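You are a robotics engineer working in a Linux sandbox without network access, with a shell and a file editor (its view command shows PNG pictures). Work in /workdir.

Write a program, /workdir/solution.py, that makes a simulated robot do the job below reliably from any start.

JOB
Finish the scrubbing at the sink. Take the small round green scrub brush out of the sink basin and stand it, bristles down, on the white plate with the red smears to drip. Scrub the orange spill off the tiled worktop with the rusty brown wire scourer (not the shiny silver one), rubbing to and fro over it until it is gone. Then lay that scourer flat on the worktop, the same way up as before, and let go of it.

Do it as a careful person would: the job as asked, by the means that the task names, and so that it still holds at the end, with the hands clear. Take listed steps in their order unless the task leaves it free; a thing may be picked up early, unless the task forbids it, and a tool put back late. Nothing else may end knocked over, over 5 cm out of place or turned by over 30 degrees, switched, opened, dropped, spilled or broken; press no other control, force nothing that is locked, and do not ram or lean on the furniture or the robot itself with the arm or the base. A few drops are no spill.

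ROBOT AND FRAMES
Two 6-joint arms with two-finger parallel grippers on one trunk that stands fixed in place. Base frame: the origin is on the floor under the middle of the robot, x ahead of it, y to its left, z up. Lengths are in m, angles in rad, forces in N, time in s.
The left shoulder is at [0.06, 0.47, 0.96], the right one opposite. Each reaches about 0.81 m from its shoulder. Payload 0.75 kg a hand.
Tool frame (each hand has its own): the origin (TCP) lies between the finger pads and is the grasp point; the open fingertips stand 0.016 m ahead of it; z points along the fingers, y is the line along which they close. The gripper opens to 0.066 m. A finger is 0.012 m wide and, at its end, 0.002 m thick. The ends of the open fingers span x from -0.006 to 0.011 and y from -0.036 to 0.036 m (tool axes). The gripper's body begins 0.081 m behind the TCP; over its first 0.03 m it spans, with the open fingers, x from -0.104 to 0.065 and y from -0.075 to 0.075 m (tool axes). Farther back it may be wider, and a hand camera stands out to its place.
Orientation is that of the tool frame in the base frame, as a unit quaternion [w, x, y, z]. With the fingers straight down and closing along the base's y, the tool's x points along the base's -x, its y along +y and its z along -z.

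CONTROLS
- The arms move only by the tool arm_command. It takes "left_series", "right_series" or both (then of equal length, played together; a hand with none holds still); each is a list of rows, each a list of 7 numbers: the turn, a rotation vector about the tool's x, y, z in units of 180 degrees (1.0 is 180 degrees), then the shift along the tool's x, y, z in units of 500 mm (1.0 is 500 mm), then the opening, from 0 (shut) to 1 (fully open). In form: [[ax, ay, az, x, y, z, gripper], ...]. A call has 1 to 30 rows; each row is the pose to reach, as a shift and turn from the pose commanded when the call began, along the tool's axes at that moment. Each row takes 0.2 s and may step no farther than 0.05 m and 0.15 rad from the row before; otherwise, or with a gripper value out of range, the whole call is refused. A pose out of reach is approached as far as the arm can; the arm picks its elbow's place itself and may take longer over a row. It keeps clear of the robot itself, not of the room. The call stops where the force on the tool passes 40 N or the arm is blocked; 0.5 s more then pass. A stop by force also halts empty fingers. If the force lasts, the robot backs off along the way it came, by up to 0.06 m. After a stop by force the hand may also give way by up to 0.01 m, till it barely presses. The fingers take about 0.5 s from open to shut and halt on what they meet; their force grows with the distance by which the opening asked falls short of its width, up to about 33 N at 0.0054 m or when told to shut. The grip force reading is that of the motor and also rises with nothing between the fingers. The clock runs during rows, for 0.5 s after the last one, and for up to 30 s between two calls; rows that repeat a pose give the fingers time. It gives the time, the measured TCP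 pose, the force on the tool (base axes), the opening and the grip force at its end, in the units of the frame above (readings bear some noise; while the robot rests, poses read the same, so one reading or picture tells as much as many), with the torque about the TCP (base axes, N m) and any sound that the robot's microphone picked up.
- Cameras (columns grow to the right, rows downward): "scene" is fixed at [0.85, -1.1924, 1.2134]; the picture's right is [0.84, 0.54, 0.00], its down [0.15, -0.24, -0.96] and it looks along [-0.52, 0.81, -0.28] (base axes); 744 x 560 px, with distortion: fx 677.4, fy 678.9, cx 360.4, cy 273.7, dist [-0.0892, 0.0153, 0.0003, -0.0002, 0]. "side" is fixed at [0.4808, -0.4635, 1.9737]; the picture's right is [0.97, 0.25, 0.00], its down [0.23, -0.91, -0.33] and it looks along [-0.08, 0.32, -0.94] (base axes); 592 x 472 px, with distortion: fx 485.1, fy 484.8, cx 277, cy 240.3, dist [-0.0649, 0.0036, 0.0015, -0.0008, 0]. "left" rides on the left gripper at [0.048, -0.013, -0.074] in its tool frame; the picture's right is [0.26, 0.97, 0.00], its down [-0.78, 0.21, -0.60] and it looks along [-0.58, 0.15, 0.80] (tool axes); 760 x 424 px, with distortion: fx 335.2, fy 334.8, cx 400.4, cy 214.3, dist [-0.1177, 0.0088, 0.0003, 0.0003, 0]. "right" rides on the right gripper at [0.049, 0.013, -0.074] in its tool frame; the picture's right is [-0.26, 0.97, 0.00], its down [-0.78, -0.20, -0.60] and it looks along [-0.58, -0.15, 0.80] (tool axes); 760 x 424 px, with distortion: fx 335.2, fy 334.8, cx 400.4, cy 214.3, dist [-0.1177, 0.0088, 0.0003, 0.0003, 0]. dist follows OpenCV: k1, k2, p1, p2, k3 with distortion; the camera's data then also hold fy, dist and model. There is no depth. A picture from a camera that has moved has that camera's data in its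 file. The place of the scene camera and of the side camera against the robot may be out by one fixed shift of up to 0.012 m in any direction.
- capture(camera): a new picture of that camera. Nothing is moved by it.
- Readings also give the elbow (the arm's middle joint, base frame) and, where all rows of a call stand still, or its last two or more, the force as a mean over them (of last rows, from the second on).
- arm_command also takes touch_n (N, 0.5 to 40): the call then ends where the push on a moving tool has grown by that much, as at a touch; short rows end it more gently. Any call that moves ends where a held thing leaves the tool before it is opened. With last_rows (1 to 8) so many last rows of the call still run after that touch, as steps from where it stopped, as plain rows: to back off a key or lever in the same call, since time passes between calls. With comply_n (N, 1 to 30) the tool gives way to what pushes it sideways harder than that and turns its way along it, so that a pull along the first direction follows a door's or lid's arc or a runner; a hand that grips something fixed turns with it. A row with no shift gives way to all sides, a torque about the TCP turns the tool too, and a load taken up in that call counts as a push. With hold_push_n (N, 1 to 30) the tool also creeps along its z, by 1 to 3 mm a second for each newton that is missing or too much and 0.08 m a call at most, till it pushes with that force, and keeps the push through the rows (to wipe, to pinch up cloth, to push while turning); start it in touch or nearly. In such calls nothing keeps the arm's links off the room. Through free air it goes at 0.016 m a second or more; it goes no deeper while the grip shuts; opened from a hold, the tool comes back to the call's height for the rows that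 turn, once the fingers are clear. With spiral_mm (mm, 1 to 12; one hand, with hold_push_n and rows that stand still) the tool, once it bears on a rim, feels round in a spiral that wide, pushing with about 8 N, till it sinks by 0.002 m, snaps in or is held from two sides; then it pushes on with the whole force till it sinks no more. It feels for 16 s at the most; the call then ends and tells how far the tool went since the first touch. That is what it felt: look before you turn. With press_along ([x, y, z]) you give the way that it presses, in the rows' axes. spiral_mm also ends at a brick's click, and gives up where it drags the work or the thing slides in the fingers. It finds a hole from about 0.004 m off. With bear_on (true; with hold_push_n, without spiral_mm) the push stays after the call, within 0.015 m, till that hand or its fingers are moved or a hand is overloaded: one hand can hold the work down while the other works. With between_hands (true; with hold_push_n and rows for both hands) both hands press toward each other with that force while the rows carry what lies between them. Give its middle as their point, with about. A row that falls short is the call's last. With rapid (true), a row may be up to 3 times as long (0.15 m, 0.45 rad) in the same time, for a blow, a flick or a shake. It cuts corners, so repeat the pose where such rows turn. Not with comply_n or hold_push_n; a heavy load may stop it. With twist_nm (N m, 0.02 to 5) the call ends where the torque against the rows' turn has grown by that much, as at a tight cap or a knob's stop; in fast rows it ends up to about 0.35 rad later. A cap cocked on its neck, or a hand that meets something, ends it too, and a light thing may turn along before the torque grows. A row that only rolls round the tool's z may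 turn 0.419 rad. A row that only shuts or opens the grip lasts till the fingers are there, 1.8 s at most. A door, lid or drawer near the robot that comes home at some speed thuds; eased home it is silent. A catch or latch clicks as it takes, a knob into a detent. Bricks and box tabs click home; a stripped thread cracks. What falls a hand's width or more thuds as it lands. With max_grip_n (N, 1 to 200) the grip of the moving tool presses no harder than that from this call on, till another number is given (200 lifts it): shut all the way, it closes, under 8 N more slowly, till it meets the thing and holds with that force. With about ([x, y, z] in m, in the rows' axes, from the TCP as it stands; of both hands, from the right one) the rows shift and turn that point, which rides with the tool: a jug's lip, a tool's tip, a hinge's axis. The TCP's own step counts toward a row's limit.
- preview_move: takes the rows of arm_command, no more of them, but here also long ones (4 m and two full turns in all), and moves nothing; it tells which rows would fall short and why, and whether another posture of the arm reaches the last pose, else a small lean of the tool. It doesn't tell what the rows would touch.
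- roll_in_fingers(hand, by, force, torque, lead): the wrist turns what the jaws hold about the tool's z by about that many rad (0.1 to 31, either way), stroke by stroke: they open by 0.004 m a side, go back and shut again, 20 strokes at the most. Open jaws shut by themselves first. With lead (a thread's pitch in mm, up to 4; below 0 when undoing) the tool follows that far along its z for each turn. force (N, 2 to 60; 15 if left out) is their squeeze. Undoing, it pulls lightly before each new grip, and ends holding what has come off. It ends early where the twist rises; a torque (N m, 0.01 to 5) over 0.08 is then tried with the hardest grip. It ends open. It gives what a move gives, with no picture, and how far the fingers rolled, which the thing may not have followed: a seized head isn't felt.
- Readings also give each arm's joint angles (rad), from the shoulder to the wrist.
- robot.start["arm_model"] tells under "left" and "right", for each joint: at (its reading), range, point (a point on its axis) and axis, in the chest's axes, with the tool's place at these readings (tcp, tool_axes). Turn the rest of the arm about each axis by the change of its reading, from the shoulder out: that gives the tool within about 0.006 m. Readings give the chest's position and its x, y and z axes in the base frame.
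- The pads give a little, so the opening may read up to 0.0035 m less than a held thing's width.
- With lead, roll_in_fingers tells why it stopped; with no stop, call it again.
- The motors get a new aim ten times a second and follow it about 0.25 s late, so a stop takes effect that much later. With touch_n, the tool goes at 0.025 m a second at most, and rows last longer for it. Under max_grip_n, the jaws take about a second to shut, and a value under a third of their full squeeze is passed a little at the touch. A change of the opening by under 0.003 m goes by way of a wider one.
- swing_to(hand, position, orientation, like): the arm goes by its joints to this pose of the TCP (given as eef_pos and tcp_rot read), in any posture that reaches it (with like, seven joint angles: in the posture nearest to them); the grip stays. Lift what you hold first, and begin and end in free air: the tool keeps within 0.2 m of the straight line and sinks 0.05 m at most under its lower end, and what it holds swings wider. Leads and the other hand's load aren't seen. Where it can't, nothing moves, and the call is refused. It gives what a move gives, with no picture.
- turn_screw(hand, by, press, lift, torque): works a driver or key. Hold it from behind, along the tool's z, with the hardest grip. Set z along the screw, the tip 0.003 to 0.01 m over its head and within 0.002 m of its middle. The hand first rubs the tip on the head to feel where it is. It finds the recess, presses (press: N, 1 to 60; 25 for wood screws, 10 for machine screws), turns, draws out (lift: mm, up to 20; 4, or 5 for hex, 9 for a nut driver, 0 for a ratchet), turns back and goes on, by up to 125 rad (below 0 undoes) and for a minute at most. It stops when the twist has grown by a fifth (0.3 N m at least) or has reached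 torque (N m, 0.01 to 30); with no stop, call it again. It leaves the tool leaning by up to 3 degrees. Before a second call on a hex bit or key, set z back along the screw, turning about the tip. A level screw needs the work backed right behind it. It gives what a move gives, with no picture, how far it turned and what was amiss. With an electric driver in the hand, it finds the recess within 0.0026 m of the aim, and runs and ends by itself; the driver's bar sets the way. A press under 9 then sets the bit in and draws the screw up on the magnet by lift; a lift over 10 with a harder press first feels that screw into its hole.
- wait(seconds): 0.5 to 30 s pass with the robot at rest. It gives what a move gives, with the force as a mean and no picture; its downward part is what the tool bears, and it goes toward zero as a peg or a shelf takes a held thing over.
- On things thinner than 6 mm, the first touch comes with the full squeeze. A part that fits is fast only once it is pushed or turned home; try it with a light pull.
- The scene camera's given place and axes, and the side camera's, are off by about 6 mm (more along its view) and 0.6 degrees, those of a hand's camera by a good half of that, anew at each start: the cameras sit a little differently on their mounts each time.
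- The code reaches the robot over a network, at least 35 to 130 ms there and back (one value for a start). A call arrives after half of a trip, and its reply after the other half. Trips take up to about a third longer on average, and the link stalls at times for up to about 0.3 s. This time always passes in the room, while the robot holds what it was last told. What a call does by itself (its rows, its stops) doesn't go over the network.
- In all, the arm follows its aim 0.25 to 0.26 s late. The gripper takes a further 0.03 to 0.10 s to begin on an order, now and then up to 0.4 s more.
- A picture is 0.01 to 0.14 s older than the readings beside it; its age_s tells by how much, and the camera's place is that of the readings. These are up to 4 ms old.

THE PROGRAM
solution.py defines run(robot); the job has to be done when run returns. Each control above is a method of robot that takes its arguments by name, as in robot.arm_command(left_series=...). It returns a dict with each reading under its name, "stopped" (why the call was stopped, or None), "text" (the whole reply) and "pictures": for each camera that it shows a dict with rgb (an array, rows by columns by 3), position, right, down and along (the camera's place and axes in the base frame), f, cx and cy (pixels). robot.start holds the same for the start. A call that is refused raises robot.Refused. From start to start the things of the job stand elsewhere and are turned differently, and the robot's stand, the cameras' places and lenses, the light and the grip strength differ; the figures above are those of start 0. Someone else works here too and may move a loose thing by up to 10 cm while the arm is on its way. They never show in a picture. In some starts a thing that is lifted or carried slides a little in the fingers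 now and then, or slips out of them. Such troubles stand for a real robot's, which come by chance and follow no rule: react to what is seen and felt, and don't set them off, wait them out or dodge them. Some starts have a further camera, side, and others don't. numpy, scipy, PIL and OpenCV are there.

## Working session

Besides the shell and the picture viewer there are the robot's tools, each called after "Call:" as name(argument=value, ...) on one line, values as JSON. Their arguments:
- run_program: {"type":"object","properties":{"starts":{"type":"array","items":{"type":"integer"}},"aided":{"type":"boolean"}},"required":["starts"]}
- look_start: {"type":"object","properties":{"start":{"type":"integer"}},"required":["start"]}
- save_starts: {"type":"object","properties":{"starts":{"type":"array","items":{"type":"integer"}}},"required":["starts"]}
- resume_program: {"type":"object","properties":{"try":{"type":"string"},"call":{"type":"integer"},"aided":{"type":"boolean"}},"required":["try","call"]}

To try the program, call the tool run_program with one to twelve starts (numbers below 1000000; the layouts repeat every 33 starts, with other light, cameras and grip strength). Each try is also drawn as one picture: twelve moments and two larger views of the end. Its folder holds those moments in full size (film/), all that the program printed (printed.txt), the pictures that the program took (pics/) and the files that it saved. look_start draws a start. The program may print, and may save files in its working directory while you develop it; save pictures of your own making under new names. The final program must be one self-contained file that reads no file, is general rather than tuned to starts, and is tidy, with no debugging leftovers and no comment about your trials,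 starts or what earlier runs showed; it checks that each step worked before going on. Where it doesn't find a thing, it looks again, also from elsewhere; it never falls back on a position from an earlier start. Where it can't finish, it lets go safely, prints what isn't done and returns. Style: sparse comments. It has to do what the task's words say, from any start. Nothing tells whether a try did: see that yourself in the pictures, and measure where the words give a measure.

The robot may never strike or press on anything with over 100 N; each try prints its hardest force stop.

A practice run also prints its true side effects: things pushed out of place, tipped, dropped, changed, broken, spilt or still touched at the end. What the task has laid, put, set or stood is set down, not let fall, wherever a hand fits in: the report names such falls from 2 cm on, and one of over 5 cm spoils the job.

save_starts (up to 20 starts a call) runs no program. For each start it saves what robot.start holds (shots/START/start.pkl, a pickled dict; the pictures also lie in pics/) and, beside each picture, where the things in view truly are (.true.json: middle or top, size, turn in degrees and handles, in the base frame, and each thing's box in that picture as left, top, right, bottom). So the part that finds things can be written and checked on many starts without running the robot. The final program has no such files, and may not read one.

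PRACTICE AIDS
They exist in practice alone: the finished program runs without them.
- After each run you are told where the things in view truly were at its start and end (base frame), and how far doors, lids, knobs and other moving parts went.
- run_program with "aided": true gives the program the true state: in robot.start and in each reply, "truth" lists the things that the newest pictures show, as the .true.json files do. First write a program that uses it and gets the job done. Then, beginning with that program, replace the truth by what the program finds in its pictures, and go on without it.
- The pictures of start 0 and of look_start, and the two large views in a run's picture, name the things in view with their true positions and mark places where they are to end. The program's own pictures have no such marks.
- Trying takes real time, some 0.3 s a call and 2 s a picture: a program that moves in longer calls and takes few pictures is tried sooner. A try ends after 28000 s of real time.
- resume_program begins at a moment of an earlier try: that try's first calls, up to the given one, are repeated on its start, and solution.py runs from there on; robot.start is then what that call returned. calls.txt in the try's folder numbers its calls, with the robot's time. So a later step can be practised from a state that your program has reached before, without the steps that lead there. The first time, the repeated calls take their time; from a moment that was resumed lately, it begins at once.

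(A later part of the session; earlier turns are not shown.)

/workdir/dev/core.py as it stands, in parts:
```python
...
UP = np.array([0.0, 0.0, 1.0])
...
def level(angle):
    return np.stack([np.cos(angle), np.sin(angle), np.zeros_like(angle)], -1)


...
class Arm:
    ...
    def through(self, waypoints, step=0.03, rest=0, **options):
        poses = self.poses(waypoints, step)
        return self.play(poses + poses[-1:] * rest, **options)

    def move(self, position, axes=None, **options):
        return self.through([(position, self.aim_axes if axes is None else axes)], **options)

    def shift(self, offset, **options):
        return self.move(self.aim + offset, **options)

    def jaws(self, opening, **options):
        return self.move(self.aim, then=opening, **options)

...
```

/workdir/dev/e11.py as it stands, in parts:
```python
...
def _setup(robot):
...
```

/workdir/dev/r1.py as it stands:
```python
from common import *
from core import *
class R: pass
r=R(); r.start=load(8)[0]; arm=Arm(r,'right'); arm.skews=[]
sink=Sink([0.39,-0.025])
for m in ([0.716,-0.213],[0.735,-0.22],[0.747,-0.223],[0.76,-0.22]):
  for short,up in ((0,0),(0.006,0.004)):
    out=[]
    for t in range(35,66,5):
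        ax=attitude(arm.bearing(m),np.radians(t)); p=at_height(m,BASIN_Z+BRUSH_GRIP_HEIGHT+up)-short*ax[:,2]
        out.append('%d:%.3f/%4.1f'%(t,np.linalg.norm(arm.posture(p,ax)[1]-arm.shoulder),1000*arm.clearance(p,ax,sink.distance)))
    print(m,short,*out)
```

```bash
cd /workdir; cat src/10_view.py src/32_scourer.py src/33_spill.py src/60_brushjob.py; cat dev/dbg.py dev/e11.py dev/e12.py dev/build.sh dev/ws.py
```

```text
class View:
    """A picture with its camera."""

    def __init__(self, picture):
        self.rgb = np.ascontiguousarray(picture['rgb'])
        self.position = np.array(picture['position'], float)
        self.axes = np.array([picture['right'], picture['down'], picture['along']], float)
        self.focal = np.array([picture['f'], picture.get('fy', picture['f'])], float)
        self.centre = np.array([picture['cx'], picture['cy']], float)
        self.dist = np.array(picture.get('dist', np.zeros(5)), float)
        self.hidden = np.ones(self.rgb.shape[:2], bool)
        self.hidden[1:-1, 1:-1] = False
        # The camera may truly be turned about the pivot by some slack (rad).
        self.pivot, self.slack = self.position, 0.015

    def local(self, points):
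        return (np.asarray(points, float) - self.position) @ self.axes.T

    def project(self, points):
        local = self.local(points)
        x, y = np.moveaxis(local[..., :2] / np.maximum(local[..., 2:], 1e-6), -1, 0)
        k1, k2, p1, p2, k3 = self.dist
        r2 = x * x + y * y
        gain = 1 + r2 * (k1 + r2 * (k2 + r2 * k3))
        bent = np.stack([x * gain + 2 * p1 * x * y + p2 * (r2 + 2 * x * x),
                         y * gain + 2 * p2 * x * y + p1 * (r2 + 2 * y * y)], -1)
        return np.where(r2[..., None] < 3.6, bent * self.focal + self.centre, -1e4)

    def straighten(self, pixels):
        matrix = np.array([[self.focal[0], 0, self.centre[0]], [0, self.focal[1], self.centre[1]], [0, 0, 1]])
        pixels = np.asarray(pixels, float).reshape(-1, 1, 2)
        return cv2.undistortPointsIter(pixels, matrix, self.dist, None, None, (3, 30, 1e-6))[:, 0]

    def rays(self, pixels):
        flat = self.straighten(pixels)
        return unit(np.c_[flat, np.ones(len(flat))] @ self.axes)

    def on_plane(self, pixels, z):
        rays = self.rays(pixels)
        return self.position + rays * ((z - self.position[2]) / np.minimum(rays[:, 2:], -1e-3))

    def sample(self, image, points):
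        """The image's values at a grid of points."""
        pixels = self.project(points).astype(np.float32)
        return cv2.remap(image.astype(np.float32), pixels[..., 0], pixels[..., 1], cv2.INTER_LINEAR)

    def behind(self, centres, radii):
        """The part of the picture that these spheres hide."""
        mask = np.zeros(self.hidden.shape, np.uint8)
        for pixel, depth, radius in zip(self.project(centres), self.local(centres)[:, 2], radii):
            if depth > 0.05:
                cv2.circle(mask, pixel.astype(int).tolist(), int(self.focal[0] * radius / depth), 1, -1)
        return mask > 0

    def correct(self, rotation):
        self.axes = self.axes @ turn(rotation).T
        self.position = self.pivot + turn(rotation) @ (self.position - self.pivot)

    def square_up(self):
        """Correct the camera's turn by the room's edges, which run along the base's axes; None if too few."""
        grey = cv2.GaussianBlur(cv2.cvtColor(self.rgb, cv2.COLOR_RGB2GRAY), (0, 0), 0.8)
        lines = cv2.createLineSegmentDetector(scale=0.7, quant=1.2).detect(grey)[0]
        ends = np.zeros((0, 2, 2)) if lines is None else lines.reshape(-1, 2, 2)
        lengths = np.linalg.norm(ends[:, 0] - ends[:, 1], axis=1)
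        columns, rows = np.clip(ends.mean(1), 0, np.subtract(grey.shape[::-1], 1)).astype(int).T
        usable = (lengths > 18) & ~morph(self.hidden, cv2.MORPH_DILATE, 10)[rows, columns]
        if usable.sum() < 12:
            return None
        normals, lengths = unit(np.cross(self.rays(ends[usable, 0]), self.rays(ends[usable, 1]))), lengths[usable]

        def misfit(rotation):
            return np.abs(normals @ np.swapaxes(turn(rotation), -1, -2)).min(-1) / (0.006 + 0.5 / lengths)

        trials = np.array(list(itertools.product(np.linspace(-3, 3, 13) * self.slack, repeat=3)))
        support = np.exp(-0.5 * misfit(trials) ** 2) @ lengths / 40 - 0.5 * ((trials / self.slack) ** 2).sum(1)
        if support.max() < 8:
            return None
        rotation = least_squares(lambda x: np.r_[1.5 * np.tanh(misfit(x) / 1.5), x / self.slack],
                                 trials[np.argmax(support)]).x
        self.correct(rotation)
        return rotation

def ring_mean(values, weights, inner, outer):
    """Weighted mean over a ring round each cell, and the share of the ring that has weight."""
    steps = np.arange(-int(outer), int(outer) + 1)
    radius = np.hypot(*np.meshgrid(steps, steps))
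    kernel = ((radius >= inner) & (radius <= outer)).astype(np.float32)
    total, share = (cv2.filter2D(np.float32(image), -1, kernel / kernel.sum(), borderType=cv2.BORDER_CONSTANT)
                    for image in (values * weights, weights))
    return total / np.maximum(share, 0.05), share


class Wire:
    """Where a picture shows dark, wiry, rust-coloured discs of the scourer's size."""

    CELL = 0.003

    def __init__(self, view, points):
        colour, self.shade = logs(view), np.log(view.rgb.mean(-1) + 25)
        self.grain = np.clip(blur(np.abs(blur(self.shade, 0.7) - blur(self.shade, 2.2)), 2) / 0.025 - 0.5, 0, 1)
        self.clear = ~morph(view.hidden, cv2.MORPH_DILATE, 4)
        seen = view.sample(self.clear, points) > 0.99
        shade, grain, redness = (
            view.sample(image, points) for image in (self.shade, self.grain, colour[..., 0] - colour[..., 2]))
        (self.dark, share), (wiry, _), (rust, _) = (
            ring_mean(layer, seen, 0.012 / self.CELL, 0.033 / self.CELL) for layer in (shade, grain, redness))
        (glow, around), (rough, _) = (
            ring_mean(layer, seen, 0.046 / self.CELL, 0.06 / self.CELL) for layer in (np.exp(2 * shade), grain))
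        self.light = np.log(np.maximum(glow, 1)) / 2
        self.score = (wiry - 0.7 * rough) * np.clip((rust - 0.08) / 0.14, 0, 1) * (share > 0.6) * (around > 0.3)


def find_scourer(view, guess, reach, z=SCOURER_Z, least=0.45):
    """Its middle, seen lying flat from above, or None."""
    points = grid(guess, reach + 0.05, Wire.CELL, z)
    wire = Wire(view, points)
    score = wire.score * np.clip((wire.light - wire.dark) / 0.45, 0, 1.3) * (apart(points, guess) < reach)
    best = np.unravel_index(np.argmax(score), score.shape)
    if score[best] < least:
        return None
    body = np.minimum(wire.grain, np.clip((wire.light[best] - blur(wire.shade, 1.5)) / 0.3, 0, 1))
    return centre_scourer(view, np.where(wire.clear, body, np.nan), points[best])


def sight_scourer(view, guess):
    """The guess, moved sideways to where a low camera sees the scourer, or None."""
    sight = unit(guess - view.position)
    across = unit(np.cross(UP, sight))
    upward = np.cross(sight, across) * np.hypot(sight[2], 0.5 * np.hypot(*sight[:2]))
    offsets = grid([0, 0], 0.1, Wire.CELL, 0)
    score = Wire(view, guess + offsets @ [across, upward, sight]).score * (np.abs(offsets).max(-1) < 0.05)
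    if score.max() < 0.3:
        return None
    return guess + across * offsets[score > 0.9 * score.max(), 0].mean()


def centre_scourer(view, wire, middle):
    """Refine its middle from where the wire ends along each spoke."""
    spokes, radii = heading(np.linspace(0, 2 * np.pi, 60, endpoint=False)), np.arange(0.026, 0.056, 0.0005)
    for _ in range(2):
        profile = view.sample(wire + 1, middle + np.c_[spokes, np.zeros(60)][:, None] * radii[:, None]) - 1
        blind = ~(profile >= 0)
        ends = np.cumsum(np.where(blind, 0, profile - 0.5), axis=1).argmax(1)
        usable = ~(blind & (radii < radii[ends, None] + 0.003)).any(1)
        if usable.sum() < 25:
            break
        slant = (middle - view.position)[:2] / (view.position - middle)[2]
        expected = np.hypot(SCOURER_RADIUS, 0.02 * (spokes @ slant))
        fit = least_squares(lambda s: np.r_[(expected + s[2] + spokes @ s[:2] - radii[ends])[usable], s[2]],
                            np.zeros(3), loss='cauchy', f_scale=0.0015)
        middle = middle + [fit.x[0], fit.x[1], 0]
    return middle
def yellow_map(view, points):
    """How yellow the worktop is at a grid of points, and where that was seen."""
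    colour = logs(view)
    yellow = view.sample(colour[..., 1] - colour[..., 2], points)
    red = view.sample(colour[..., 0] - colour[..., 1], points)
    seen = view.sample(~morph(view.hidden, cv2.MORPH_DILATE, 4), points) > 0.99
    return np.where(seen, np.minimum(blur(yellow, 0.7), 3 * red), 0), seen


class Spill:
    """The broadest patch of orange on the worktop near the plate."""

    CELL = 0.002

    def __init__(self, view, plate):
        self.first_plate = plate
        self.points = grid(plate, 0.3, self.CELL, WORKTOP_Z)
        yellow, seen = yellow_map(view, self.points)
        body = cv2.erode(cv2.medianBlur(yellow, 5), disc(0.018 / self.CELL), borderValue=0)
        peak = np.unravel_index(np.argmax(body), body.shape)
        distance = apart(self.points, self.points[peak])
        self.surround = (distance > 0.09) & (distance < 0.16)
        yellow -= np.median(np.r_[0, yellow[seen & self.surround]])
        self.contrast = np.median(yellow[distance < 0.018])
        wet = morph(yellow > 0.5 * self.contrast, cv2.MORPH_OPEN, 1)
        self.dirty = self.ever_dirty = next((blob for blob in blobs(wet, 1) if blob[peak]), distance < 0.018)
        self.middle = self.cells.mean(0)
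        self.found = self.contrast > 0.08
        self.whole = seen[self.near(self.dirty, 0.006)].all()

    @property
    def cells(self):
        return self.points[self.dirty][:, :2]

    @property
    def gone(self):
        return self.dirty.sum() * self.CELL ** 2 < SPECK

    def near(self, mask, distance):
        return morph(mask, cv2.MORPH_DILATE, distance / self.CELL)

    def gap(self, plate):
        return apart(self.cells, plate).min(initial=1) - PLATE_RADIUS

    def review(self, view, plate):
        """Update what is in sight, which is returned; the spill may have been thinned or pushed aside."""
        yellow, seen = yellow_map(view, self.points)
        yellow -= np.median(np.r_[0, yellow[seen & self.surround]])
        pale, strong = (morph(yellow > share * self.contrast, cv2.MORPH_OPEN, 1) for share in (0.3, 0.48))
        seen &= apart(self.points, plate) > PLATE_RADIUS
        wet = (pale & self.near(self.dirty, 0.01)) | (strong & self.near(self.ever_dirty, 0.025))
        self.dirty = np.where(seen, wet, self.dirty)
        self.ever_dirty = self.ever_dirty | self.dirty
        return seen
class BrushJob:
    """From the basin to the plate, by way of the sink's corner where one grip can't do it."""

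    def __init__(self, kitchen):
        self.kitchen = kitchen

    def floor_under(self, point):
        return BASIN_Z if self.kitchen.sink.inside(point) > 0 else WELL_Z

    def glimpses(self, view):
        """Where the green things in a picture would lie in the basin or near the plate."""
        kitchen = self.kitchen
        for blob in green_blobs(view):
            deep, high = (view.on_plane(np.argwhere(blob).mean(0)[::-1], z + 0.04)[0] for z in (BASIN_Z, WORKTOP_Z))
            if kitchen.sink.inside(deep) > -0.03:
                yield deep
            elif kitchen.sink.inside(high) < 0 and apart(high, kitchen.plate) < 0.45:
                yield high

    def hints(self):
        kitchen = self.kitchen
        for view in kitchen.fixed_views():
            yield from self.glimpses(view)
        for quarter in ([-1, 1], [1, 1], [-1, -1], [1, -1]):
            yield at_height(kitchen.sink.corner + BASIN_MIDDLE + 0.5 * BASIN_HALF * quarter, BASIN_Z + 0.04)
        for offset in ([0, 0], [-0.17, -0.1], [-0.17, 0.15]):
            yield at_height(kitchen.plate + offset, WORKTOP_Z + 0.04)

    def seek(self, expected):
        kitchen, hints, tried = self.kitchen, self.hints(), []
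        while (point := expected.pop() if expected else next(hints, None)) is not None:
            tried.append(point)
            try:
                view = (kitchen.look_at(kitchen.right, point, 0.36, CARRY_Z) if point[2] < WORKTOP_Z
                        else kitchen.look_at(kitchen.worker, point, 0.24))
            except Failed:
                continue
            brush = find_brush(view, (BASIN_Z, WELL_Z))
            fresh = [place for place in self.glimpses(view) if np.linalg.norm(place - tried, axis=1).min() > 0.06]
            if brush is not None and (brush.share > 0.9 or not fresh):
                return brush
            expected += fresh
        raise Failed('the brush was not found')

    def choose(self, brush):
        """The arm to take it with, and where to."""
        kitchen, sink = self.kitchen, self.kitchen.sink
        options = [(0, kitchen.worker, at_height(kitchen.plate, WELL_Z))]
        if brush.upright:
            options += [(3 if brush.floor == BASIN_Z else 50, kitchen.right, sink.ledge)]
        elif brush.floor == BASIN_Z:
            options += [(-3, kitchen.right, at_height(sink.corner + BASIN_MIDDLE + offset, BASIN_Z))
                        for offset in ([0.03, 0.1], [0.03, -0.1], [0.08, 0])]
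        else:
            options += [(50, arm, at_height(brush.middle, WORKTOP_Z)) for arm in (kitchen.worker, kitchen.helper)]
        costs = [penalty + plan_brush_grip(arm, sink, brush, goal)[0] for penalty, arm, goal in options]
        if np.isinf(min(costs)):
            raise Failed('the brush is out of reach')
        return options[np.argmin(costs)][1:]

    def pick(self, arm, brush, goal):
        """Returns the tool axes in which to set it down."""
        kitchen = self.kitchen
        kitchen.make_way(arm)
        for _ in range(3):
            _, axes, end = plan_brush_grip(arm, kitchen.sink, brush, goal)
            if axes is None:
                raise Failed('the brush is out of reach')
            planned = brush
            arm.travel(brush.middle - axes @ (PAD + [-0.015, 0, 0.085]), axes, kitchen.room, CARRY_Z)
            for back in (0.055, 0.036, 0.0):
                brush = find_brush(arm.look(), [planned.floor])
                if brush is None:
                    raise Failed('the brush is no longer where it was')
                if apart(brush.middle, planned.middle) > 0.03 or brush.axis @ planned.axis < 0.96:
                    break
                arm.settle(brush.middle - axes @ (PAD + [0, 0, back]), axes)
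            else:
                arm.jaws(SHUT, max_grip_n=FULL_SQUEEZE)
                self.check_hold(arm)
                return end
        raise Failed('the brush keeps moving')

    def check_hold(self, arm):
        if arm.width < 0.045:
            raise Failed('the brush is not in the fingers')

    def carry(self, arm, goal, axes):
        grip = goal + UP * BRUSH_GRIP_HEIGHT - axes @ PAD
        height = CARRY_Z if max(goal[2], arm.position[2]) > BASIN_Z + 0.1 else BASIN_Z + 0.08
        arm.travel(at_height(grip, height), axes, self.kitchen.room, height)
        self.check_hold(arm)
        arm.settle(grip + 0.028 * UP, axes, 0.004)
        self.check_hold(arm)

    def centre_over_plate(self, arm, axes):
        kitchen = self.kitchen
        for _ in range(3):
            kitchen.overlook()
            if apart(arm.position + arm.axes @ PAD, kitchen.plate) < 0.015:
                return
            self.carry(arm, at_height(kitchen.plate, WELL_Z), axes)

    def put(self, arm):
        """Stand it, if it is held, on what is under it, and draw the open fingers back."""
        if arm.opening == SHUT and arm.width > 0.03:
            arm.touch_down(self.floor_under(arm.position) + BRUSH_GRIP_HEIGHT)
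        arm.jaws(OPEN)
        arm.shift(-arm.aim_axes[:, 2] * 0.07, step=0.012)

    def is_done(self, brush):
        kitchen = self.kitchen
        if not brush.upright or apart(brush.middle, kitchen.plate) > 0.05:
            return False
        brush = find_brush(kitchen.find_plate(), [WELL_Z])
        return brush is not None and brush.upright and apart(brush.middle, kitchen.plate) < 0.035

    def do(self, expected):
        for _ in range(11):
            brush = self.seek(expected)
            if self.is_done(brush):
                return
            arm, goal = self.choose(brush)
            try:
                axes = self.pick(arm, brush, goal)
                self.carry(arm, goal, axes)
                if goal[2] == WELL_Z:
                    self.centre_over_plate(arm, axes)
            except Failed as trouble:
                print(f'Trying again: {trouble}.')
            last = arm.position if arm.opening == SHUT else brush.middle
            self.put(arm)
            expected = [at_height(last, self.floor_under(last) + BRUSH_GRIP_HEIGHT)]
        raise Failed('the brush would not stand on the plate')
import time as _time, traceback as _tb
_LOG = []
def _log(*a):
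    _LOG.append(' '.join(str(x) for x in a))
    with open('log.txt', 'a') as f: f.write(_LOG[-1] + '\n')
def _fmt(x):
    if isinstance(x, np.ndarray):
        if x.shape == (3, 3):
            y, l, t = np.degrees(Rotation.from_matrix(x @ FINGERS_DOWN).as_euler('ZXY')); return f'<y{y:.0f} t{-t:.0f} l{l:.0f}>'
        return str(np.round(x, 4).tolist()) if x.size < 8 else f'arr{x.shape}'
    if isinstance(x, (float, np.floating)): return f'{x:.4g}'
    if isinstance(x, (tuple, list)): return '(' + ', '.join(_fmt(i) for i in x[:5]) + ')'
    if isinstance(x, Arm): return x.side
    if type(x).__name__ in ('Brush', 'Scourer'): return type(x).__name__ + '{' + ' '.join(k + '=' + _fmt(v) for k, v in vars(x).items() if k not in ('foot',)) + '}'
    if x is None or isinstance(x, (int, str, bool, np.bool_)): return str(x)
    return type(x).__name__
def _trace(owner, name, enter=False):
    f = owner[name] if isinstance(owner, dict) else getattr(owner, name)
    def g(*a, **k):
        if enter: _log('>>', name, *[_fmt(x) for x in a[1:]])
        try: r = f(*a, **k)
        except Failed as e:
            _log('!!', name, e); raise
        if r is not None or not enter: _log('   ==', name, _fmt(r))
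        return r
    if isinstance(owner, dict): owner[name] = g
    else: setattr(owner, name, g)
class _Proxy:
    def __init__(s, r):
        s.r = r; s.start = dict(r.start); s.Refused = r.Refused; s.n = 0
        if s.start['time'] > 0:
            s.start.setdefault('arm_model', {'left': {'point': [[0.06, 0.47, -0.048], [0.06, 0.47, 0.0]]}, 'right': {'point': [[0.06, -0.47, -0.0481], [0.06, -0.47, 0.0]]}})
            s.start['pictures'] = {c: r.capture(camera=c)['pictures'][c] for c in ('left', 'right', 'scene')}
    def __getattr__(s, name):
        def call(**k):
            s.n += 1
            if s.n > 900: raise RuntimeError('too many calls')
            r = getattr(s.r, name)(**k)
            if name == 'capture':
                _log(f'#{s.n} pic', k['camera'], *[(t['name'][:10], t['centre'], t.get('yaw'), t.get('tilt')) for t in r.get('truth') or [] if 'palm' in t['name'] or 'rusty' in t['name']])
            return r
        return call
_play = Arm.play
def _lplay(a, poses, **o):
    why = _play(a, poses, **o); r = a.reading; h = a.side
    _log(f'#{a.robot.n} {h[0]} n{len(poses)} t{r["time"]}', r[h + '_eef_pos'], _fmt(a.axes), 'lag', ((a.position - poses[-1][0]) * 1000).round(1).tolist(), 'F', r[h + '_force'], 'w', r[h + '_grip_width'], r[h + '_finger_force'], o or '', (why or '')[:70])
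    return why
Arm.play = _lplay
_rv = Spill.review
def _review(s, *a):
    r = _rv(s, *a); _log('   == residue', s.dirty.sum(), 'hidden', (s.dirty & ~r).sum(), _fmt(s.cells.mean(0) - s.middle) if s.dirty.any() else ''); return r
Spill.review = _review
for _n in ('find_brush', 'plan_brush_grip', 'find_scourer', 'plan_meeting', 'plan_push', 'sight_scourer', 'plan_aside'):
    if _n in globals(): _trace(globals(), _n)
_trace(WhiteEdge, 'locate')
_si = Spill.__init__
def _sp(s, *a):
    _si(s, *a); _log('   == spill', _fmt(s.middle), 'contrast %.2f' % s.contrast, len(s.cells), s.whole)
Spill.__init__ = _sp
for _c in [c for c in list(globals().values()) if isinstance(c, type) and c.__name__ in ('Job', 'Kitchen', 'BrushJob', 'ScrubJob')]:
    for _n, _f in list(vars(_c).items()):
        if callable(_f) and not _n.startswith('_') and _n not in ('room', 'other', 'fixed_views', 'nearer', 'distance', 'hints', 'check_hold', 'make_way', 'watch', 'skim', 'take_to', 'back_off', 'hover', 'look_out', 'course', 'peek'): _trace(_c, _n, True)
_run = run
def run(robot):
    t0 = _time.time()
    try: _run(_Proxy(robot))
    except Exception:
        _log(_tb.format_exc()); print(_tb.format_exc()[-500:] if "Failed" not in _tb.format_exc()[-150:] else "")
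    print('real %.0f s;' % (_time.time() - t0), 'failures:', sorted({l.split(' ', 2)[2] for l in _LOG if l.startswith('!!')}))
class _K: pass
def _setup(robot):
    k = _K(); k.left, k.right = Arm(robot, 'left'), Arm(robot, 'right')
    k.worker, k.helper = (k.left, k.right) if k.left.width > k.right.width else (k.right, k.left)
    k.helper.opening = PINNING if k.helper.width < 0.05 else OPEN
    k.spill = _K(); k.spill.first_plate = None
    job = ScrubJob(k); arm = k.worker
    job.levels[arm] = 0.9195
    yaw = np.arctan2(-arm.axes[1, 0], -arm.axes[0, 0])
    def show(name):
        t = [t['centre'] for t in robot.capture(camera=arm.side)['truth'] if 'rusty' in t['name']]
        e = (arm.position - t[0]) @ turn(UP * yaw) * 1000 if t else np.zeros(3)
        try: a = job.ahead(yaw) * 1000
        except Failed: a = np.nan
        print(name, 'tcp %.0f z%.0f' % (arm.position @ level(yaw) * 1000, arm.position[2] * 1000), 'true', e.round().astype(int), 'A %.0f' % a, 'w %.0f' % (arm.width * 1000), end=' | ')
    return job, arm, k.helper, yaw, show
def _run(robot):
    job, arm, helper, yaw, show = _setup(robot); back = level(yaw); side = level(yaw + np.pi / 2)
    show('start')
    helper.shift(-0.025 * back, step=0.005); show('helper back')
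    helper.shift(0.025 * back, step=0.005); show('helper in')
    p = arm.aim
    arm.through([(p + s * 0.008 * side, arm.aim_axes) for s in (1, -1, 1, -1, 0)], 0.004); show('wiggle')
    helper.shift(-0.025 * back, step=0.005); show('helper back')
    helper.shift(0.025 * back, step=0.005); show('helper in')
    ax = arm.aim_axes
    arm.through([(p, turn(UP * s * 0.3) @ ax) for s in (1, -1, 1, -1, 0)], 0.004); show('yaw')
    helper.shift(-0.025 * back, step=0.005); show('helper back')
    arm.jaws(SHUT, max_grip_n=20); show('shut')
    arm.jaws(OPEN); show('open')
#!/bin/bash
# usage: build.sh [extra files appended]
cd /workdir
python3 - "$@" <<'P'
import glob,sys
core='\n\n\n'.join(open(f).read().strip('\n') for f in sorted(glob.glob('src/*.py')))+'\n'
open('dev/core.py','w').write(core)
open('solution.py','w').write(core+''.join('\n\n'+open(f).read() for f in sys.argv[1:]))
P
python3 -m py_compile solution.py
"""grip statistics per scrub"""
import re,glob,sys,numpy as np
for d in [d for n in sys.argv[1:] for d in sorted(glob.glob(f'/workdir/runs/{n}*'))]:
    L=open(d+'/log.txt').read().split('\n')
    pat=re.compile(r'#\d+ ([lr]) n(\d+) t\S+ (\[.*?\]) <y(\S+) .*?lag (\[.*?\]) F (\[.*?\]) w (\S+) (\S+)')
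    for i,l in enumerate(L):
        if "'max_grip_n': 2" in l and '200' not in l.split('max_grip_n')[1] or re.search(r"'max_grip_n': 1\d\}",l):
            m=pat.match(l); h=m.group(1); p=np.array(eval(m.group(3))); yaw=np.radians(float(m.group(4)))
            seat=[float(x.split()[-1]) for x in L[:i] if '== ahead' in x][-1]
            j=max(k for k in range(i) if L[k].startswith('>> land')); lv=min(eval(pat.match(x).group(3))[2] for x in L[j+1:j+9] if pat.match(x))
            ws=[];off=[];fz=[];q=p;y=yaw
            for x in L[i+1:]:
                if x.startswith(('>> lay','>> seek')): break
                k=pat.match(x)
                if k and k.group(1)==h:
                    q=np.array(eval(k.group(3))); y=np.radians(float(k.group(4)))
                    if int(k.group(2))>=8: ws.append(round(float(k.group(7))*1e3)); fz.append('%.0f/%.0f'%((q[2]-lv)*1e3,eval(k.group(6))[2]))
                t=re.search(r"'worn rusty', (\[[^]]*\])",x)
                if t:
                    e=np.array(eval(t.group(1)))-q; off.append('(%.0f %.0f %.0f)'%(-1e3*(e[0]*np.cos(y)+e[1]*np.sin(y)),1e3*(-e[0]*np.sin(y)+e[1]*np.cos(y)),1e3*e[2]))
            print(d[14:].replace('_start',':'),h,'seat %.0f h %.0f w %.0f F%.0f'%(seat*1e3,(p[2]-lv)*1e3,float(m.group(7))*1e3,float(m.group(8))),*ws[:4],'..',*ws[-1:],'| dz/Fz',*fz[:4],'|',*off[:1],*off[-1:])
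```

```bash
cd /workdir; sed -n 220,300p src/20_arm.py; python3 dev/ws.py 03 040 | cut -c1-170; ls runs | tail -30
```

```text
    def shift(self, offset, **options):
        return self.move(self.aim + offset, **options)

    def jaws(self, opening, **options):
        return self.move(self.aim, then=opening, **options)

    def settle(self, position, axes, tolerance=0.0015, **options):
        """Bring the measured pose, which the soft joints leave off the aim, to the one asked."""
        for _ in range(3):
            error = position - self.position
            if np.linalg.norm(error) < tolerance:
                break
            why = self.move(self.aim + error, axes @ self.axes.T @ self.aim_axes, step=0.015, **options)
            if why:
                return why
        return None

    def travel(self, position, axes, room, height):
        """Up to the height, across and down; drawn in or straightened where the room or the reach needs it."""
        def above(point, frame):
            frames = frame, attitude(self.bearing(point) + self.swivel(point, frame), 0.1)
            return [(at_height(point[:2] - inward * heading(self.bearing(point)), max(point[2], height)), frame)
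                    for frame in frames for inward in (0, 0.04, 0.08, 0.12)]

        def route(first, last):
            yaws = [self.bearing(point) + self.swivel(point, frame) for point, frame in (first, last)]
            unwind = [((first[0] + last[0]) / 2, attitude(np.mean(yaws)))] if np.ptp(yaws) > 2.4 else []
            return [first, *unwind, last, (position, axes)]

        def cost(first, last):
            places, frames = map(np.array, zip(*self.poses(route(first, last), 0.02)))
            gap = np.minimum(self.clearance(places, frames, room), room(places) - 0.02)
            turning = np.linalg.norm(first[1] - self.aim_axes) + np.linalg.norm(last[1] - axes)
            return ((0.2 + (np.maximum(0.035 - gap, 0) / 0.01) ** 2 + 1.0 * ~self.reaches(places, frames)).sum()
                    + 2 * (turning > 0.01))

        for step in (0.03 if self.opening == OPEN else 0.018, 0.012):
            firsts, lasts = above(self.aim, self.aim_axes), above(position, axes)
            last = min(lasts, key=lambda last: cost(firsts[0], last))
            first = min(firsts, key=lambda first: cost(first, last))
            last = min(lasts, key=lambda last: cost(first, last))
            why = self.through(route(first, last), step)
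            if why is None or np.linalg.norm(self.position - position) < 0.02:
                return
            if 'left the tool' in why:
                raise Failed(f'the {self.side} hand lost what it held')
        raise Failed(f'the {self.side} arm stopped on its way: {why}')

    def viewpoint(self, point, distance, room, lowest, slant):
        """A pose from which the camera sees the point between the fingers, slant off their line."""
        swivel, tilt, scale = (values.ravel() for values in np.meshgrid(
            np.arange(-1.5, 1.51, 0.15), np.arange(-0.6, 0.81, 0.1), np.arange(0.7, 2.01, 0.1)))
        axes = attitude(self.bearing(point) + swivel, tilt)
        eye = EYE * [1, self.outward, 1]
        sight = axes @ np.r_[-np.sin(slant) * unit(eye[:2]), np.cos(slant)]
        position = point - sight * distance * scale[:, None] - axes @ eye
        gap = self.clearance(position, axes, room)
        over_rim = point - sight * max(RIM_Z - point[2], 0) / -np.minimum(sight[:, 2:], -0.1)
        if point[2] < WORKTOP_Z - 0.05:
            gap = np.minimum(gap, room(over_rim) + 0.01)
        cost = (swivel ** 2 + ((tilt + 0.1) / 0.6) ** 2 + (np.log(scale) / 0.3) ** 2
                + (np.maximum(0.05 - gap, 0) / 0.01) ** 2)
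        cost[~self.reaches(position, axes) | (position[:, 2] < lowest)] = np.inf
        best = np.argmin(cost)
        if cost[best] > 20:
            raise Failed(f'the {self.side} hand has no view of the place')
        return position[best], axes[best]

    def touch_down(self, expected):
        """Lower the hand till it no longer follows; True if that is near the expected height of the TCP."""
        missed = 0.0
        while (height := self.position[2]) > expected - 0.02:
            step = np.clip(0.5 * (height - expected), 0.004, 0.02)
            why = self.shift(-step * UP, step=0.005)
            sunk = height - self.position[2]
            missed = 0.0 if sunk > 0.6 * step else missed + step - sunk
            near = self.position[2] < expected + 0.012
            if why or missed > (0.006 if near else 0.025):
                return near
        return False
033:109 l seat -3 h 3 w 24 F22 33 24 22 .. 22 | dz/Fz 22/-2 0/4 0/13 | (10 -4 2) (14 1 0)
033:110 r seat 5 h 8 w 22 F19 22 22 21 .. 21 | dz/Fz 18/-2 -0/2 -0/1 | (20 -5 1) (22 -1 -1)
034:1 l seat -1 h 5 w 35 F14 28 28 28 28 .. 25 | dz/Fz 5/0 2/1 3/2 3/9 | (6 -1 -4) (7 1 -4)
034:1 l seat 3 h 7 w 33 F13 26 26 26 26 .. 26 | dz/Fz 7/1 5/1 5/4 2/7 | (9 0 -8) (9 2 -7)
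034:1 l seat 0 h 7 w 36 F12 28 28 28 28 .. 27 | dz/Fz 4/-1 2/-1 3/2 2/4 | (7 -1 -6) (7 1 -6)
034:1 l seat 5 h 5 w 30 F14 50 24 24 24 .. 24 | dz/Fz 6/0 4/-0 3/-2 3/-0 | (14 -1 -1) (16 1 -2)
034:1 l seat -2 h 4 w 35 F14 28 29 28 28 .. 27 | dz/Fz 6/1 3/2 3/2 2/-1 | (6 -1 -4) (6 2 -5)
035:102 r seat -6 h 4 w 30 F16 27 27 27 27 .. 24 | dz/Fz 2/2 1/3 2/2 2/2 | (-1 -0 -3) (1 -1 -4)
035:102 r seat -2 h 6 w 27 F17 .. | dz/Fz | (3 0 -3) (3 0 -3)
035:109 l seat -1 h 7 w 35 F13 28 26 26 26 .. 26 | dz/Fz 2/-0 1/13 1/0 1/6 | (8 -1 -4) (13 1 -1)
035:110 r seat -7 h 8 w 30 F15 29 29 29 29 .. 29 | dz/Fz 2/-0 3/0 1/4 0/5 | (-5 -2 1) (1 -3 -3)
035:110 r seat -2 h 5 w 30 F15 .. | dz/Fz | (-1 -2 -2) (-1 -2 -2)
035:8 l seat 1 h 5 w 34 F12 27 26 25 25 .. 25 | dz/Fz 2/0 1/2 1/0 1/4 | (5 1 -2) (12 5 -2)
036:111 l seat 6 h 5 w 32 F14 25 25 25 25 .. 25 | dz/Fz 3/-0 1/2 1/1 2/1 | (14 -1 -3) (13 -2 -0)
036:112 r seat -3 h 6 w 34 F14 28 26 26 26 .. 26 | dz/Fz -0/0 -0/3 -0/4 -0/1 | (4 -0 3) (6 1 1)
036:113 l seat -0 h 6 w 35 F13 29 29 29 28 .. 28 | dz/Fz 3/-0 2/7 2/6 3/5 | (6 -0 -5) (14 4 -2)
036:114 l seat -10 h 5 w 34 F13 30 28 28 28 .. 28 | dz/Fz 0/0 -1/2 -1/1 -0/0 | (-2 1 2) (-4 -1 2)
036:115 l seat -3 h 7 w 31 F14 26 26 26 26 .. 26 | dz/Fz 3/5 1/4 1/6 2/5 | (3 1 -4) (3 -1 -4)
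036:116 l seat 3 h 6 w 31 F15 30 29 29 29 .. 29 | dz/Fz 3/-0 1/5 2/4 2/-0 | (5 0 -4) (13 3 -3)
036:118 r seat 6 h 4 w 24 F17 22 21 21 21 .. 20 | dz/Fz 1/2 0/1 0/0 2/6 | (12 -2 4) (17 -1 5)
037:114 l seat -3 h 6 w 32 F15 31 28 27 28 .. 28 | dz/Fz 0/-3 -1/4 -0/6 -0/4 | (5 0 0) (4 -2 0)
037:117 r seat 2 h 12 w 34 F13 27 27 27 27 .. 24 | dz/Fz 2/0 0/4 1/3 2/1 | (6 -3 2) (13 -2 1)
037:119 l seat 2 h 7 w 33 F13 26 25 25 25 .. 24 | dz/Fz 2/-0 1/7 1/2 1/0 | (9 -0 -6) (12 0 -2)
037:120 r seat 1 h 7 w 33 F13 28 27 27 27 .. 25 | dz/Fz 6/3 5/4 4/5 3/5 | (9 -6 -4) (18 2 -4)
037:121 l seat 3 h 7 w 32 F12 24 22 23 23 .. 22 | dz/Fz 3/-0 1/7 1/2 1/2 | (14 -2 2) (14 -2 2)
037:121 l seat -8 h 7 w 31 F14 26 24 24 24 .. 24 | dz/Fz 4/-2 1/0 1/5 2/-1 | (2 -2 0) (-3 -1 -1)
037:122 l seat 3 h 8 w 35 F13 28 25 25 25 .. 25 | dz/Fz 2/0 1/5 1/4 1/-2 | (6 -1 1) (10 -0 2)
033_start109
033_start110
034_start1
035_start102
035_start109
035_start110
035_start8
036_start111
036_start112
036_start113
036_start114
036_start115
036_start116
036_start117
036_start118
037_start114
037_start117
037_start119
037_start120
037_start121
037_start122
038_start120
039_start120
040_start120
040_start123
040_start124
040_start125
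040_start126
040_start127
041_start124Traceback (most recent call last):
  File "/workdir/dev/ws.py", line 4, in <module>
    L=open(d+'/log.txt').read().split('\n')
      ~~~~^^^^^^^^^^^^^^
FileNotFoundError: [Errno 2] No such file or directory: '/workdir/runs/038_start120/log.txt'
```

View /workdir/start0/pics/000_side.png

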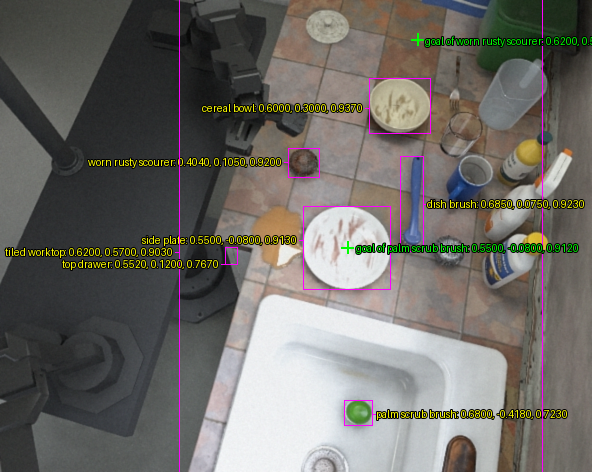

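```bash
cd /workdir; grep -n "max_grip" dev/e*.py dev/r1.py | cut -c1-220; for d in runs/*; do [ -f $d/log.txt ] && echo -n "$(basename $d):$(grep -o "'max_grip_n': [0-9]*" $d/log.txt | grep -v 200 | awk '{print $2}' | sort -u | tr '\n' ',') "; done; echo; grep -h "SCOURER_SQUEEZE" old/src*/00_head.py
```

```text
dev/e12.py:13:    arm.jaws(SHUT, max_grip_n=20); show('shut')
009_start0: 009_start9: 010_start1: 010_start9: 011_start9: 012_start9: 013_start14:16,9, 013_start9:12,6, 014_start14: 014_start9: 015_start22: 015_start9: 016_start22: 016_start9: 017_start9: 018_start9: 019_start9: 020_start9: 021_start32: 021_start9: 022_start22: 022_start32: 022_start4: 022_start9: 023_start22: 023_start9: 024_start15: 024_start32: 024_start4: 024_start9: 025_start15: 025_start32: 025_start4: 025_start9: 026_start15: 026_start32: 026_start4: 026_start9: 027_start1: 027_start32: 027_start4: 027_start9: 028_start1: 028_start32: 028_start4: 028_start9: 029_start1: 029_start15: 029_start32: 029_start4: 030_start15: 030_start2: 030_start32: 030_start8: 031_start15: 031_start3: 031_start32: 031_start8: 032_start101: 032_start102: 032_start104: 032_start105: 032_start106: 032_start107: 032_start109: 032_start110: 033_start109:20, 033_start110:20, 034_start1:20, 035_start102:20, 035_start109:20, 035_start110:20, 035_start8:20, 036_start111:20, 036_start112:20, 036_start113:20, 036_start114:20, 036_start115:20, 036_start116:20, 036_start117: 036_start118:20, 037_start114:20, 037_start117:20, 037_start119:20, 037_start120:20, 037_start121:20, 037_start122:20, 039_start120: 040_start120:20, 040_start123:20, 040_start124:20, 040_start125:20, 040_start126:20, 040_start127:20, 041_start124:20, 
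SCOURER_SQUEEZE, FULL_SQUEEZE = 20, 200
```

```bash
cd /workdir; cat dev/lr.sh dev/lg.sh dev/lo.sh; python3 dev/ws.py 040 | cut -c1-170; dev/lr.sh 040_start124 | head -60
```

```text
#!/bin/bash
# rub log: lr.sh RUN [nth rub]
awk -v N=${2:-1} '/^>> scrub/{k++; if(k==N){f=1; print p2}} /^>> (lay|seek)/{if(f)exit} f{print} /^#[0-9]* [lr] /{p2=$0}' /workdir/runs/$1/log.txt | grep -v "locate\|== inspect\|>> inspect" | sed "s/('palm scrub[^)]*) //; s/ t[0-9.]* \[/ [/; s/<y\([-0-9]*\) t\([-0-9]*\) l[-0-9]*>/y\1 t\2/; s/F \[[^,]*, [^,]*, \([^]]*\)\]/Fz \1/; s/\b0\././g; s/, / /g; s/ None None//" | cut -c1-120
#!/bin/bash
# lg.sh RUN from-regex to-regex [nth]
awk -v A="$2" -v B="$3" -v N=${4:-1} 'f && $0~B{exit} $0~A{k++; if(k==N)f=1} f' /workdir/runs/$1/log.txt | grep -v "locate\|== inspect\|>> inspect\|>> ahead\|== look_at\|== advance" | sed "s/('palm scrub[^)]*) //; s/ t[0-9.]* \[/ [/; s/<y\([-0-9]*\) t\([-0-9]*\) l[-0-9]*>/y\1 t\2/; s/F \[[^,]*, [^,]*, \([^]]*\)\]/Fz \1/; s/\b0\././g; s/, / /g; s/ None None//; s/('worn rusty' /S/; s/ *== find_scourer /f/; s/ *== ahead /A/; s/ w .066[0-9]* [.0-9]*//; s/ w .0659 [.0-9]*//; s/ .9205//" | cut -c1-120 | awk '/^#[0-9]* pic/{sub(/^#[0-9]* pic /,""); printf " | %s", $0; next} /^[fA][-.0-9\[N]/{printf " %s", $0; next} {printf "\n%s", $0}' | sed 's/  */ /g'; echo
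#!/bin/bash
# outline of a log
for r in "$@"; do echo "== $r"; grep -h "== residue\|== spill\|== plan_aside\|^!! [a-z_]* \|^>> \(pick\|put\|push_plate\|grip\|rub\|lay\|set_stop\)\b\|force on\|blocked\|left the tool" /workdir/runs/$r/log.txt | sed 's/^>> \(rub\|push_plate\) /\1/; s/^>> \([a-z_]*\).*/\1/; s/ *== //; s/plan_aside/A/; s/, 0.9205//; s/residue /R/; s/ hidden /h/; s/\(\.[0-9][0-9][0-9]\)[0-9]/\1/g; s/\b0\././g; s/, / /g; s/^!! [a-z_]*/!!/; s/^\(#[0-9]* .\).*\(force on\|blocked\|left the tool\).*/\1 STOP(\2)/' | uniq | tr '\n' ';' | sed 's/;/; /g'; echo; done
040:120 r seat -16 h 1 w 32 F14 26 24 18 18 .. 17 | dz/Fz 0/2 0/4 1/6 1/2 | (10 -4 3) (16 -0 18)
040:120 r seat -9 h 6 w 31 F12 24 23 22 21 .. 12 | dz/Fz 4/-0 4/-4 4/-2 3/1 | (17 -6 0) (17 -6 0)
040:123 l seat -2 h 6 w 29 F16 27 27 27 27 .. 25 | dz/Fz 2/-1 1/3 1/-0 2/2 | (17 1 -6) (7 -11 -6)
040:124 l seat 4 h 7 w 22 F17 20 20 20 19 .. 19 | dz/Fz 3/3 3/6 2/6 3/6 | (21 -2 -3) (21 -2 -3)
040:125 l seat -29 h 6 w 3 F6 .. | dz/Fz |
040:125 l seat -7 h 4 w 32 F14 24 16 19 18 .. 18 | dz/Fz -0/5 0/15 1/2 1/2 | (5 1 2) (8 0 7)
040:126 l seat -2 h 5 w 28 F17 24 20 24 24 .. 24 | dz/Fz 1/2 1/14 0/7 0/5 | (3 1 2) (12 5 3)
040:126 l seat 0 h 6 w 28 F17 25 21 23 25 .. 24 | dz/Fz 0/7 0/13 0/10 0/8 | (4 2 -2) (13 6 -2)
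040:127 r seat 5 h 12 w 33 F14 29 29 27 26 .. 25 | dz/Fz 1/-0 0/2 0/3 0/10 | (-3 -2 0) (22 -13 -1)
#153 l n1 [.341 .2333 .9262] y68 t-0 lag [.8 -.5 3.7] Fz -.5 w .0222 17.0 {'then': .0 'max_grip_n': 20} 
>> scrub
#154 r n10 [.2771 -.0691 1.1226] y67 t12 lag [-5.1 3.8 -3.0] Fz -11.4 w .0659 .2  
#155 pic right ('worn rusty' [.335 .213 .923])
>> rub .034
#156 l n21 [.3067 .1661 .9228] y-51 t1 lag [1.9 4.6 4.0] Fz 3.0 w .0196 19.2  
#158 l n32 [.311 .1655 .9223] y-51 t1 lag [6.2 4.0 6.0] Fz 6.0 w .0196 19.0  
#159 l n1 [.3202 .1511 .9228] y-51 t0 lag [-1.3 2.6 3.5] Fz .4 w .0192 18.6  
#161 l n32 [.3261 .1525 .9218] y-51 t1 lag [4.6 4.0 5.0] Fz 6.5 w .0196 19.4  
#162 l n2 [.3484 .1456 .9226] y-48 t0 lag [-2.0 -.6 2.3] Fz .5 w .0192 19.4  
#163 l n28 [.3559 .1497 .9222] y-48 t1 lag [5.5 3.5 4.4] Fz 5.9 w .0192 19.1  
#164 l n1 [.3649 .136 .9224] y-48 t0 lag [.7 5.1 1.5] Fz -.9 w .0192 18.9  
#165 l n28 [.3682 .1344 .9225] y-48 t0 lag [4.0 3.5 4.1] Fz 3.5 w .0192 18.8  
#166 l n1 [.3695 .1111 .9228] y-50 t0 lag [1.7 4.3 1.6] Fz .3 w .0192 19.0  
#167 l n24 [.3713 .109 .9231] y-50 t0 lag [3.5 2.2 4.4] Fz 1.6 w .0189 18.1  
#168 l n2 [.37 .0828 .9255] y-52 t0 lag [2.8 3.0 4.6] Fz -.8 w .0115 18.1  
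!! rub the scourer is not in the fingers
!! scrub the scourer is not in the fingers
>> let_go
```

```bash
cd /workdir; cat runs/013_start14/printed.txt | head -30 | cut -c1-400; echo ----; cat runs/013_start9/printed.txt | head -30 | cut -c1-400; echo; cat runs/041_start124/printed.txt | cut -c1-900; tail -25 runs/041_start124/log.txt | cut -c1-170; grep -m2 "plate" runs/040_start124/log.txt; grep "== spill" runs/040_start124/log.txt
```

```text
real 171 s; failures: []
----
real 175 s; failures: []

start tcp 331 z924 true [5 0 4] A -2 w 66 | helper back tcp 331 z924 true [13  2  2] A 5 w 66 | helper in tcp 331 z924 true [7 3 3] A -2 w 66 | wiggle tcp 330 z926 true [5 1 4] A -5 w 66 | helper back tcp 330 z926 true [10  2  4] A 2 w 66 | helper in tcp 330 z926 true [6 2 3] A -4 w 66 | yaw tcp 329 z926 true [4 3 3] A -4 w 66 | helper back tcp 329 z926 true [8 2 4] A 1 w 66 | shut tcp 327 z926 true [8 3 3] A -2 w 26 | open tcp 327 z926 true [8 3 5] A 1 w 66 | real 119 s; failures: []
   == ahead -0.003779
#18 l n24 t173.4 [0.3357, 0.2194, 0.9255] <y68 t-4 l1> lag [2.2, -3.5, 1.4] F [8.7, -5.0, -1.0] w 0.0659 0.0  
#19 pic left ('palm scrub', [0.573, 0.174, 0.936], 146.0, 0) ('worn rusty', [0.337, 0.215, 0.922], None, None)
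>> ahead 1.188
#20 pic left ('palm scrub', [0.573, 0.174, 0.936], 146.0, 0) ('worn rusty', [0.337, 0.215, 0.922], None, None)
   == find_scourer [0.3342, 0.2214, 0.9205]
   == ahead -0.004327
#21 r n5 t175.2 [0.3053, 0.1588, 0.9207] <y69 t54 l-2> lag [-3.0, 1.9, -7.9] F [9.4, 24.5, -3.2] w 0.0215 0.1  
#22 pic left ('palm scrub', [0.573, 0.174, 0.936], 146.0, 0) ('worn rusty', [0.335, 0.211, 0.921], None, None)
>> ahead 1.188
#23 pic left ('palm scrub', [0.573, 0.174, 0.936], 146.0, 0) ('worn rusty', [0.335, 0.211, 0.921], None, None)
   == find_scourer [0.3329, 0.2166, 0.9205]
   == ahead 0.0006262
#24 l n1 t177.5 [0.3354, 0.2177, 0.926] <y68 t-4 l1> lag [1.9, -5.2, 1.9] F [5.3, -5.7, 0.3] w 0.0255 17.9 {'then': 0.0, 'max_grip_n': 20} 
#25 pic left ('palm scrub', [0.573, 0.174, 0.936], 146.0, 0) ('worn rusty', [0.335, 0.209, 0.923], None, None)
>> ahead 1.188
#26 pic left ('palm scrub', [0.573, 0.174, 0.936], 146.0, 0) ('worn rusty', [0.335, 0.209, 0.924], None, None)
   == find_scourer [0.3369, 0.2162, 0.9205]
   == ahead -0.002198
#27 l n1 t178.7 [0.3353, 0.2176, 0.9262] <y69 t-4 l1> lag [1.8, -5.3, 2.1] F [3.0, -1.4, -4.0] w 0.0659 0.8 {'then': 1.0} 
#28 pic left ('palm scrub', [0.573, 0.174, 0.936], 146.0, 0) ('worn rusty', [0.335, 0.209, 0.921], None, None)
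>> ahead 1.188
#29 pic left ('palm scrub', [0.573, 0.174, 0.936], 146.0, 0) ('worn rusty', [0.335, 0.209, 0.921], None, None)
   == find_scourer [0.3322, 0.2149, 0.9205]
   == ahead 0.0006417
>> find_plate
>> seek_white left WhiteEdge [[0.551, 0.1723], [0.471, 0.2223], [0.551, 0.0923]] 0.24 plate
   == spill [0.4, 0.1601] contrast 0.37 2525 False
   == spill [0.3886, 0.1668] contrast 0.36 3170 True
```

```bash
cd /workdir; cat > dev/e13.py <<'E'
def _run(robot):
    job, arm, helper, yaw, show = _setup(robot); back = level(yaw); side = level(yaw + np.pi / 2)
    helper.shift(0.04 * UP - 0.08 * back, step=0.015); show('helper back')
    p = arm.aim
    for o in (0.8, 0.7, 0.6, 0.5, 0.4):
        arm.jaws(o); print('\nopening', o, 'F', arm.reading[arm.side + '_finger_force'], end=' '); show('')
        arm.move(p + 0.07 * back, step=0.02); show('pulled')
        arm.move(p, step=0.02); show('pushed')
        arm.through([(p + s * 0.03 * side, arm.aim_axes) for s in (1, -1, 1, -1, 1, -1, 0)], 0.03); show('across')
E
dev/build.sh dev/dbg.py dev/e11.py dev/e13.py
```

```text
(no output)
```

Call:
resume_program(try="040_start124", call=116, aided=true)

```text
start 124: the program ran to its end; ended at 200 s after 66 calls; force stops 0; side effects: old scourer is still touched; picture: runs/042_start124/film.png
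truly, at the start (base frame, m): palm scrub brush middle [0.675, -0.209, 0.723], turned 115.0 degrees; side plate middle [0.55, 0.17, 0.913], turned -90.0 degrees; worn rusty scourer middle [0.367, 0.304, 0.92], turned 150.0 degrees; dish brush middle [0.685, 0.325, 0.923], turned -86.0 degrees; top drawer middle [0.552, 0.37, 0.767], slid to 0.0 (shut 0.0, open 0.64); cereal bowl middle [0.6, 0.55, 0.937], turned -90.0 degrees; steel scourer middle [0.78, 0.22, 0.92], turned -90.0 degrees
truly, at the end (base frame, m): palm scrub brush middle [0.573, 0.174, 0.936], turned 146.0 degrees; side plate middle [0.573, 0.171, 0.913], turned -93.0 degrees; worn rusty scourer middle [0.333, 0.21, 0.929]; tiled worktop top [0.62, 0.82, 0.903], turned -90.0 degrees; top drawer middle [0.552, 0.37, 0.767], slid to 0.0 (shut 0.0, open 0.64); dish brush middle [0.685, 0.325, 0.923], turned -86.0 degrees; second drawer middle [0.552, 0.37, 0.614], slid to 0.0 (shut 0.0, open 0.64); cereal bowl middle [0.6, 0.55, 0.937], turned -90.0 degrees; steel scourer middle [0.78, 0.22, 0.92], turned -90.0 degrees
truly, parts that move: top drawer slides from 0 (shut) to 640 (open) mm: 0 at the start, 0 to 0 on the way, 0 at the end; second drawer slides from 0 (shut) to 640 (open) mm: 0 at the start, 0 to 0 on the way, 0 at the end
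helper back tcp 331 z924 true [14  3  1] A 9 w 66 | 
opening 0.8 F 3.6  tcp 328 z925 true [13  2  1] A 6 w 54 | pulled tcp 399 z929 true [12  1  1] A 4 w 46 | pushed tcp 398 z929 true [11  1  1] A 3 w 57 | across tcp 332 z927 true [14  2  1] A 7 w 52 | 
opening 0.7 F 5.6  tcp 332 z927 true [13  3  1] A 7 w 47 | pulled tcp 401 z927 true [13  2  1] A 6 w 48 | pushed tcp 335 z925 true [14  3  2] A 8 w 48 | across tcp 333 z927 true [14  2  1] A 7 w 48 | 
opening 0.6 F 7.7  tcp 333 z928 true [13  2  1] A 6 w 42 | pulled tcp 401 z928 true [13  2  0] A 4 w 42 | pushed tcp 336 z925 true [14  2  0] A 8 w 42 | across tcp 333 z929 true [14  2  0] A 6 w 42 | 
opening 0.5 F 11.0  tcp 332 z929 true [14  2 -1] A 5 w 36 | pulled tcp 401 z927 true [13  2  0] A 4 w 36 | pushed tcp 335 z924 true [15  3  0] A 10 w 36 | across tcp 332 z929 true [15  1  1] A 6 w 36 | 
opening 0.4 F 13.7  tcp 332 z928 true [14  3  0] A 5 w 29 | pulled tcp 401 z929 true [14  2  0] A 3 w 29 | pushed tcp 333 z926 true [14  3  0] A 5 w 29 | across tcp 332 z930 true [14  2  1] A 4 w 29 | real 210 s; failures: []
```

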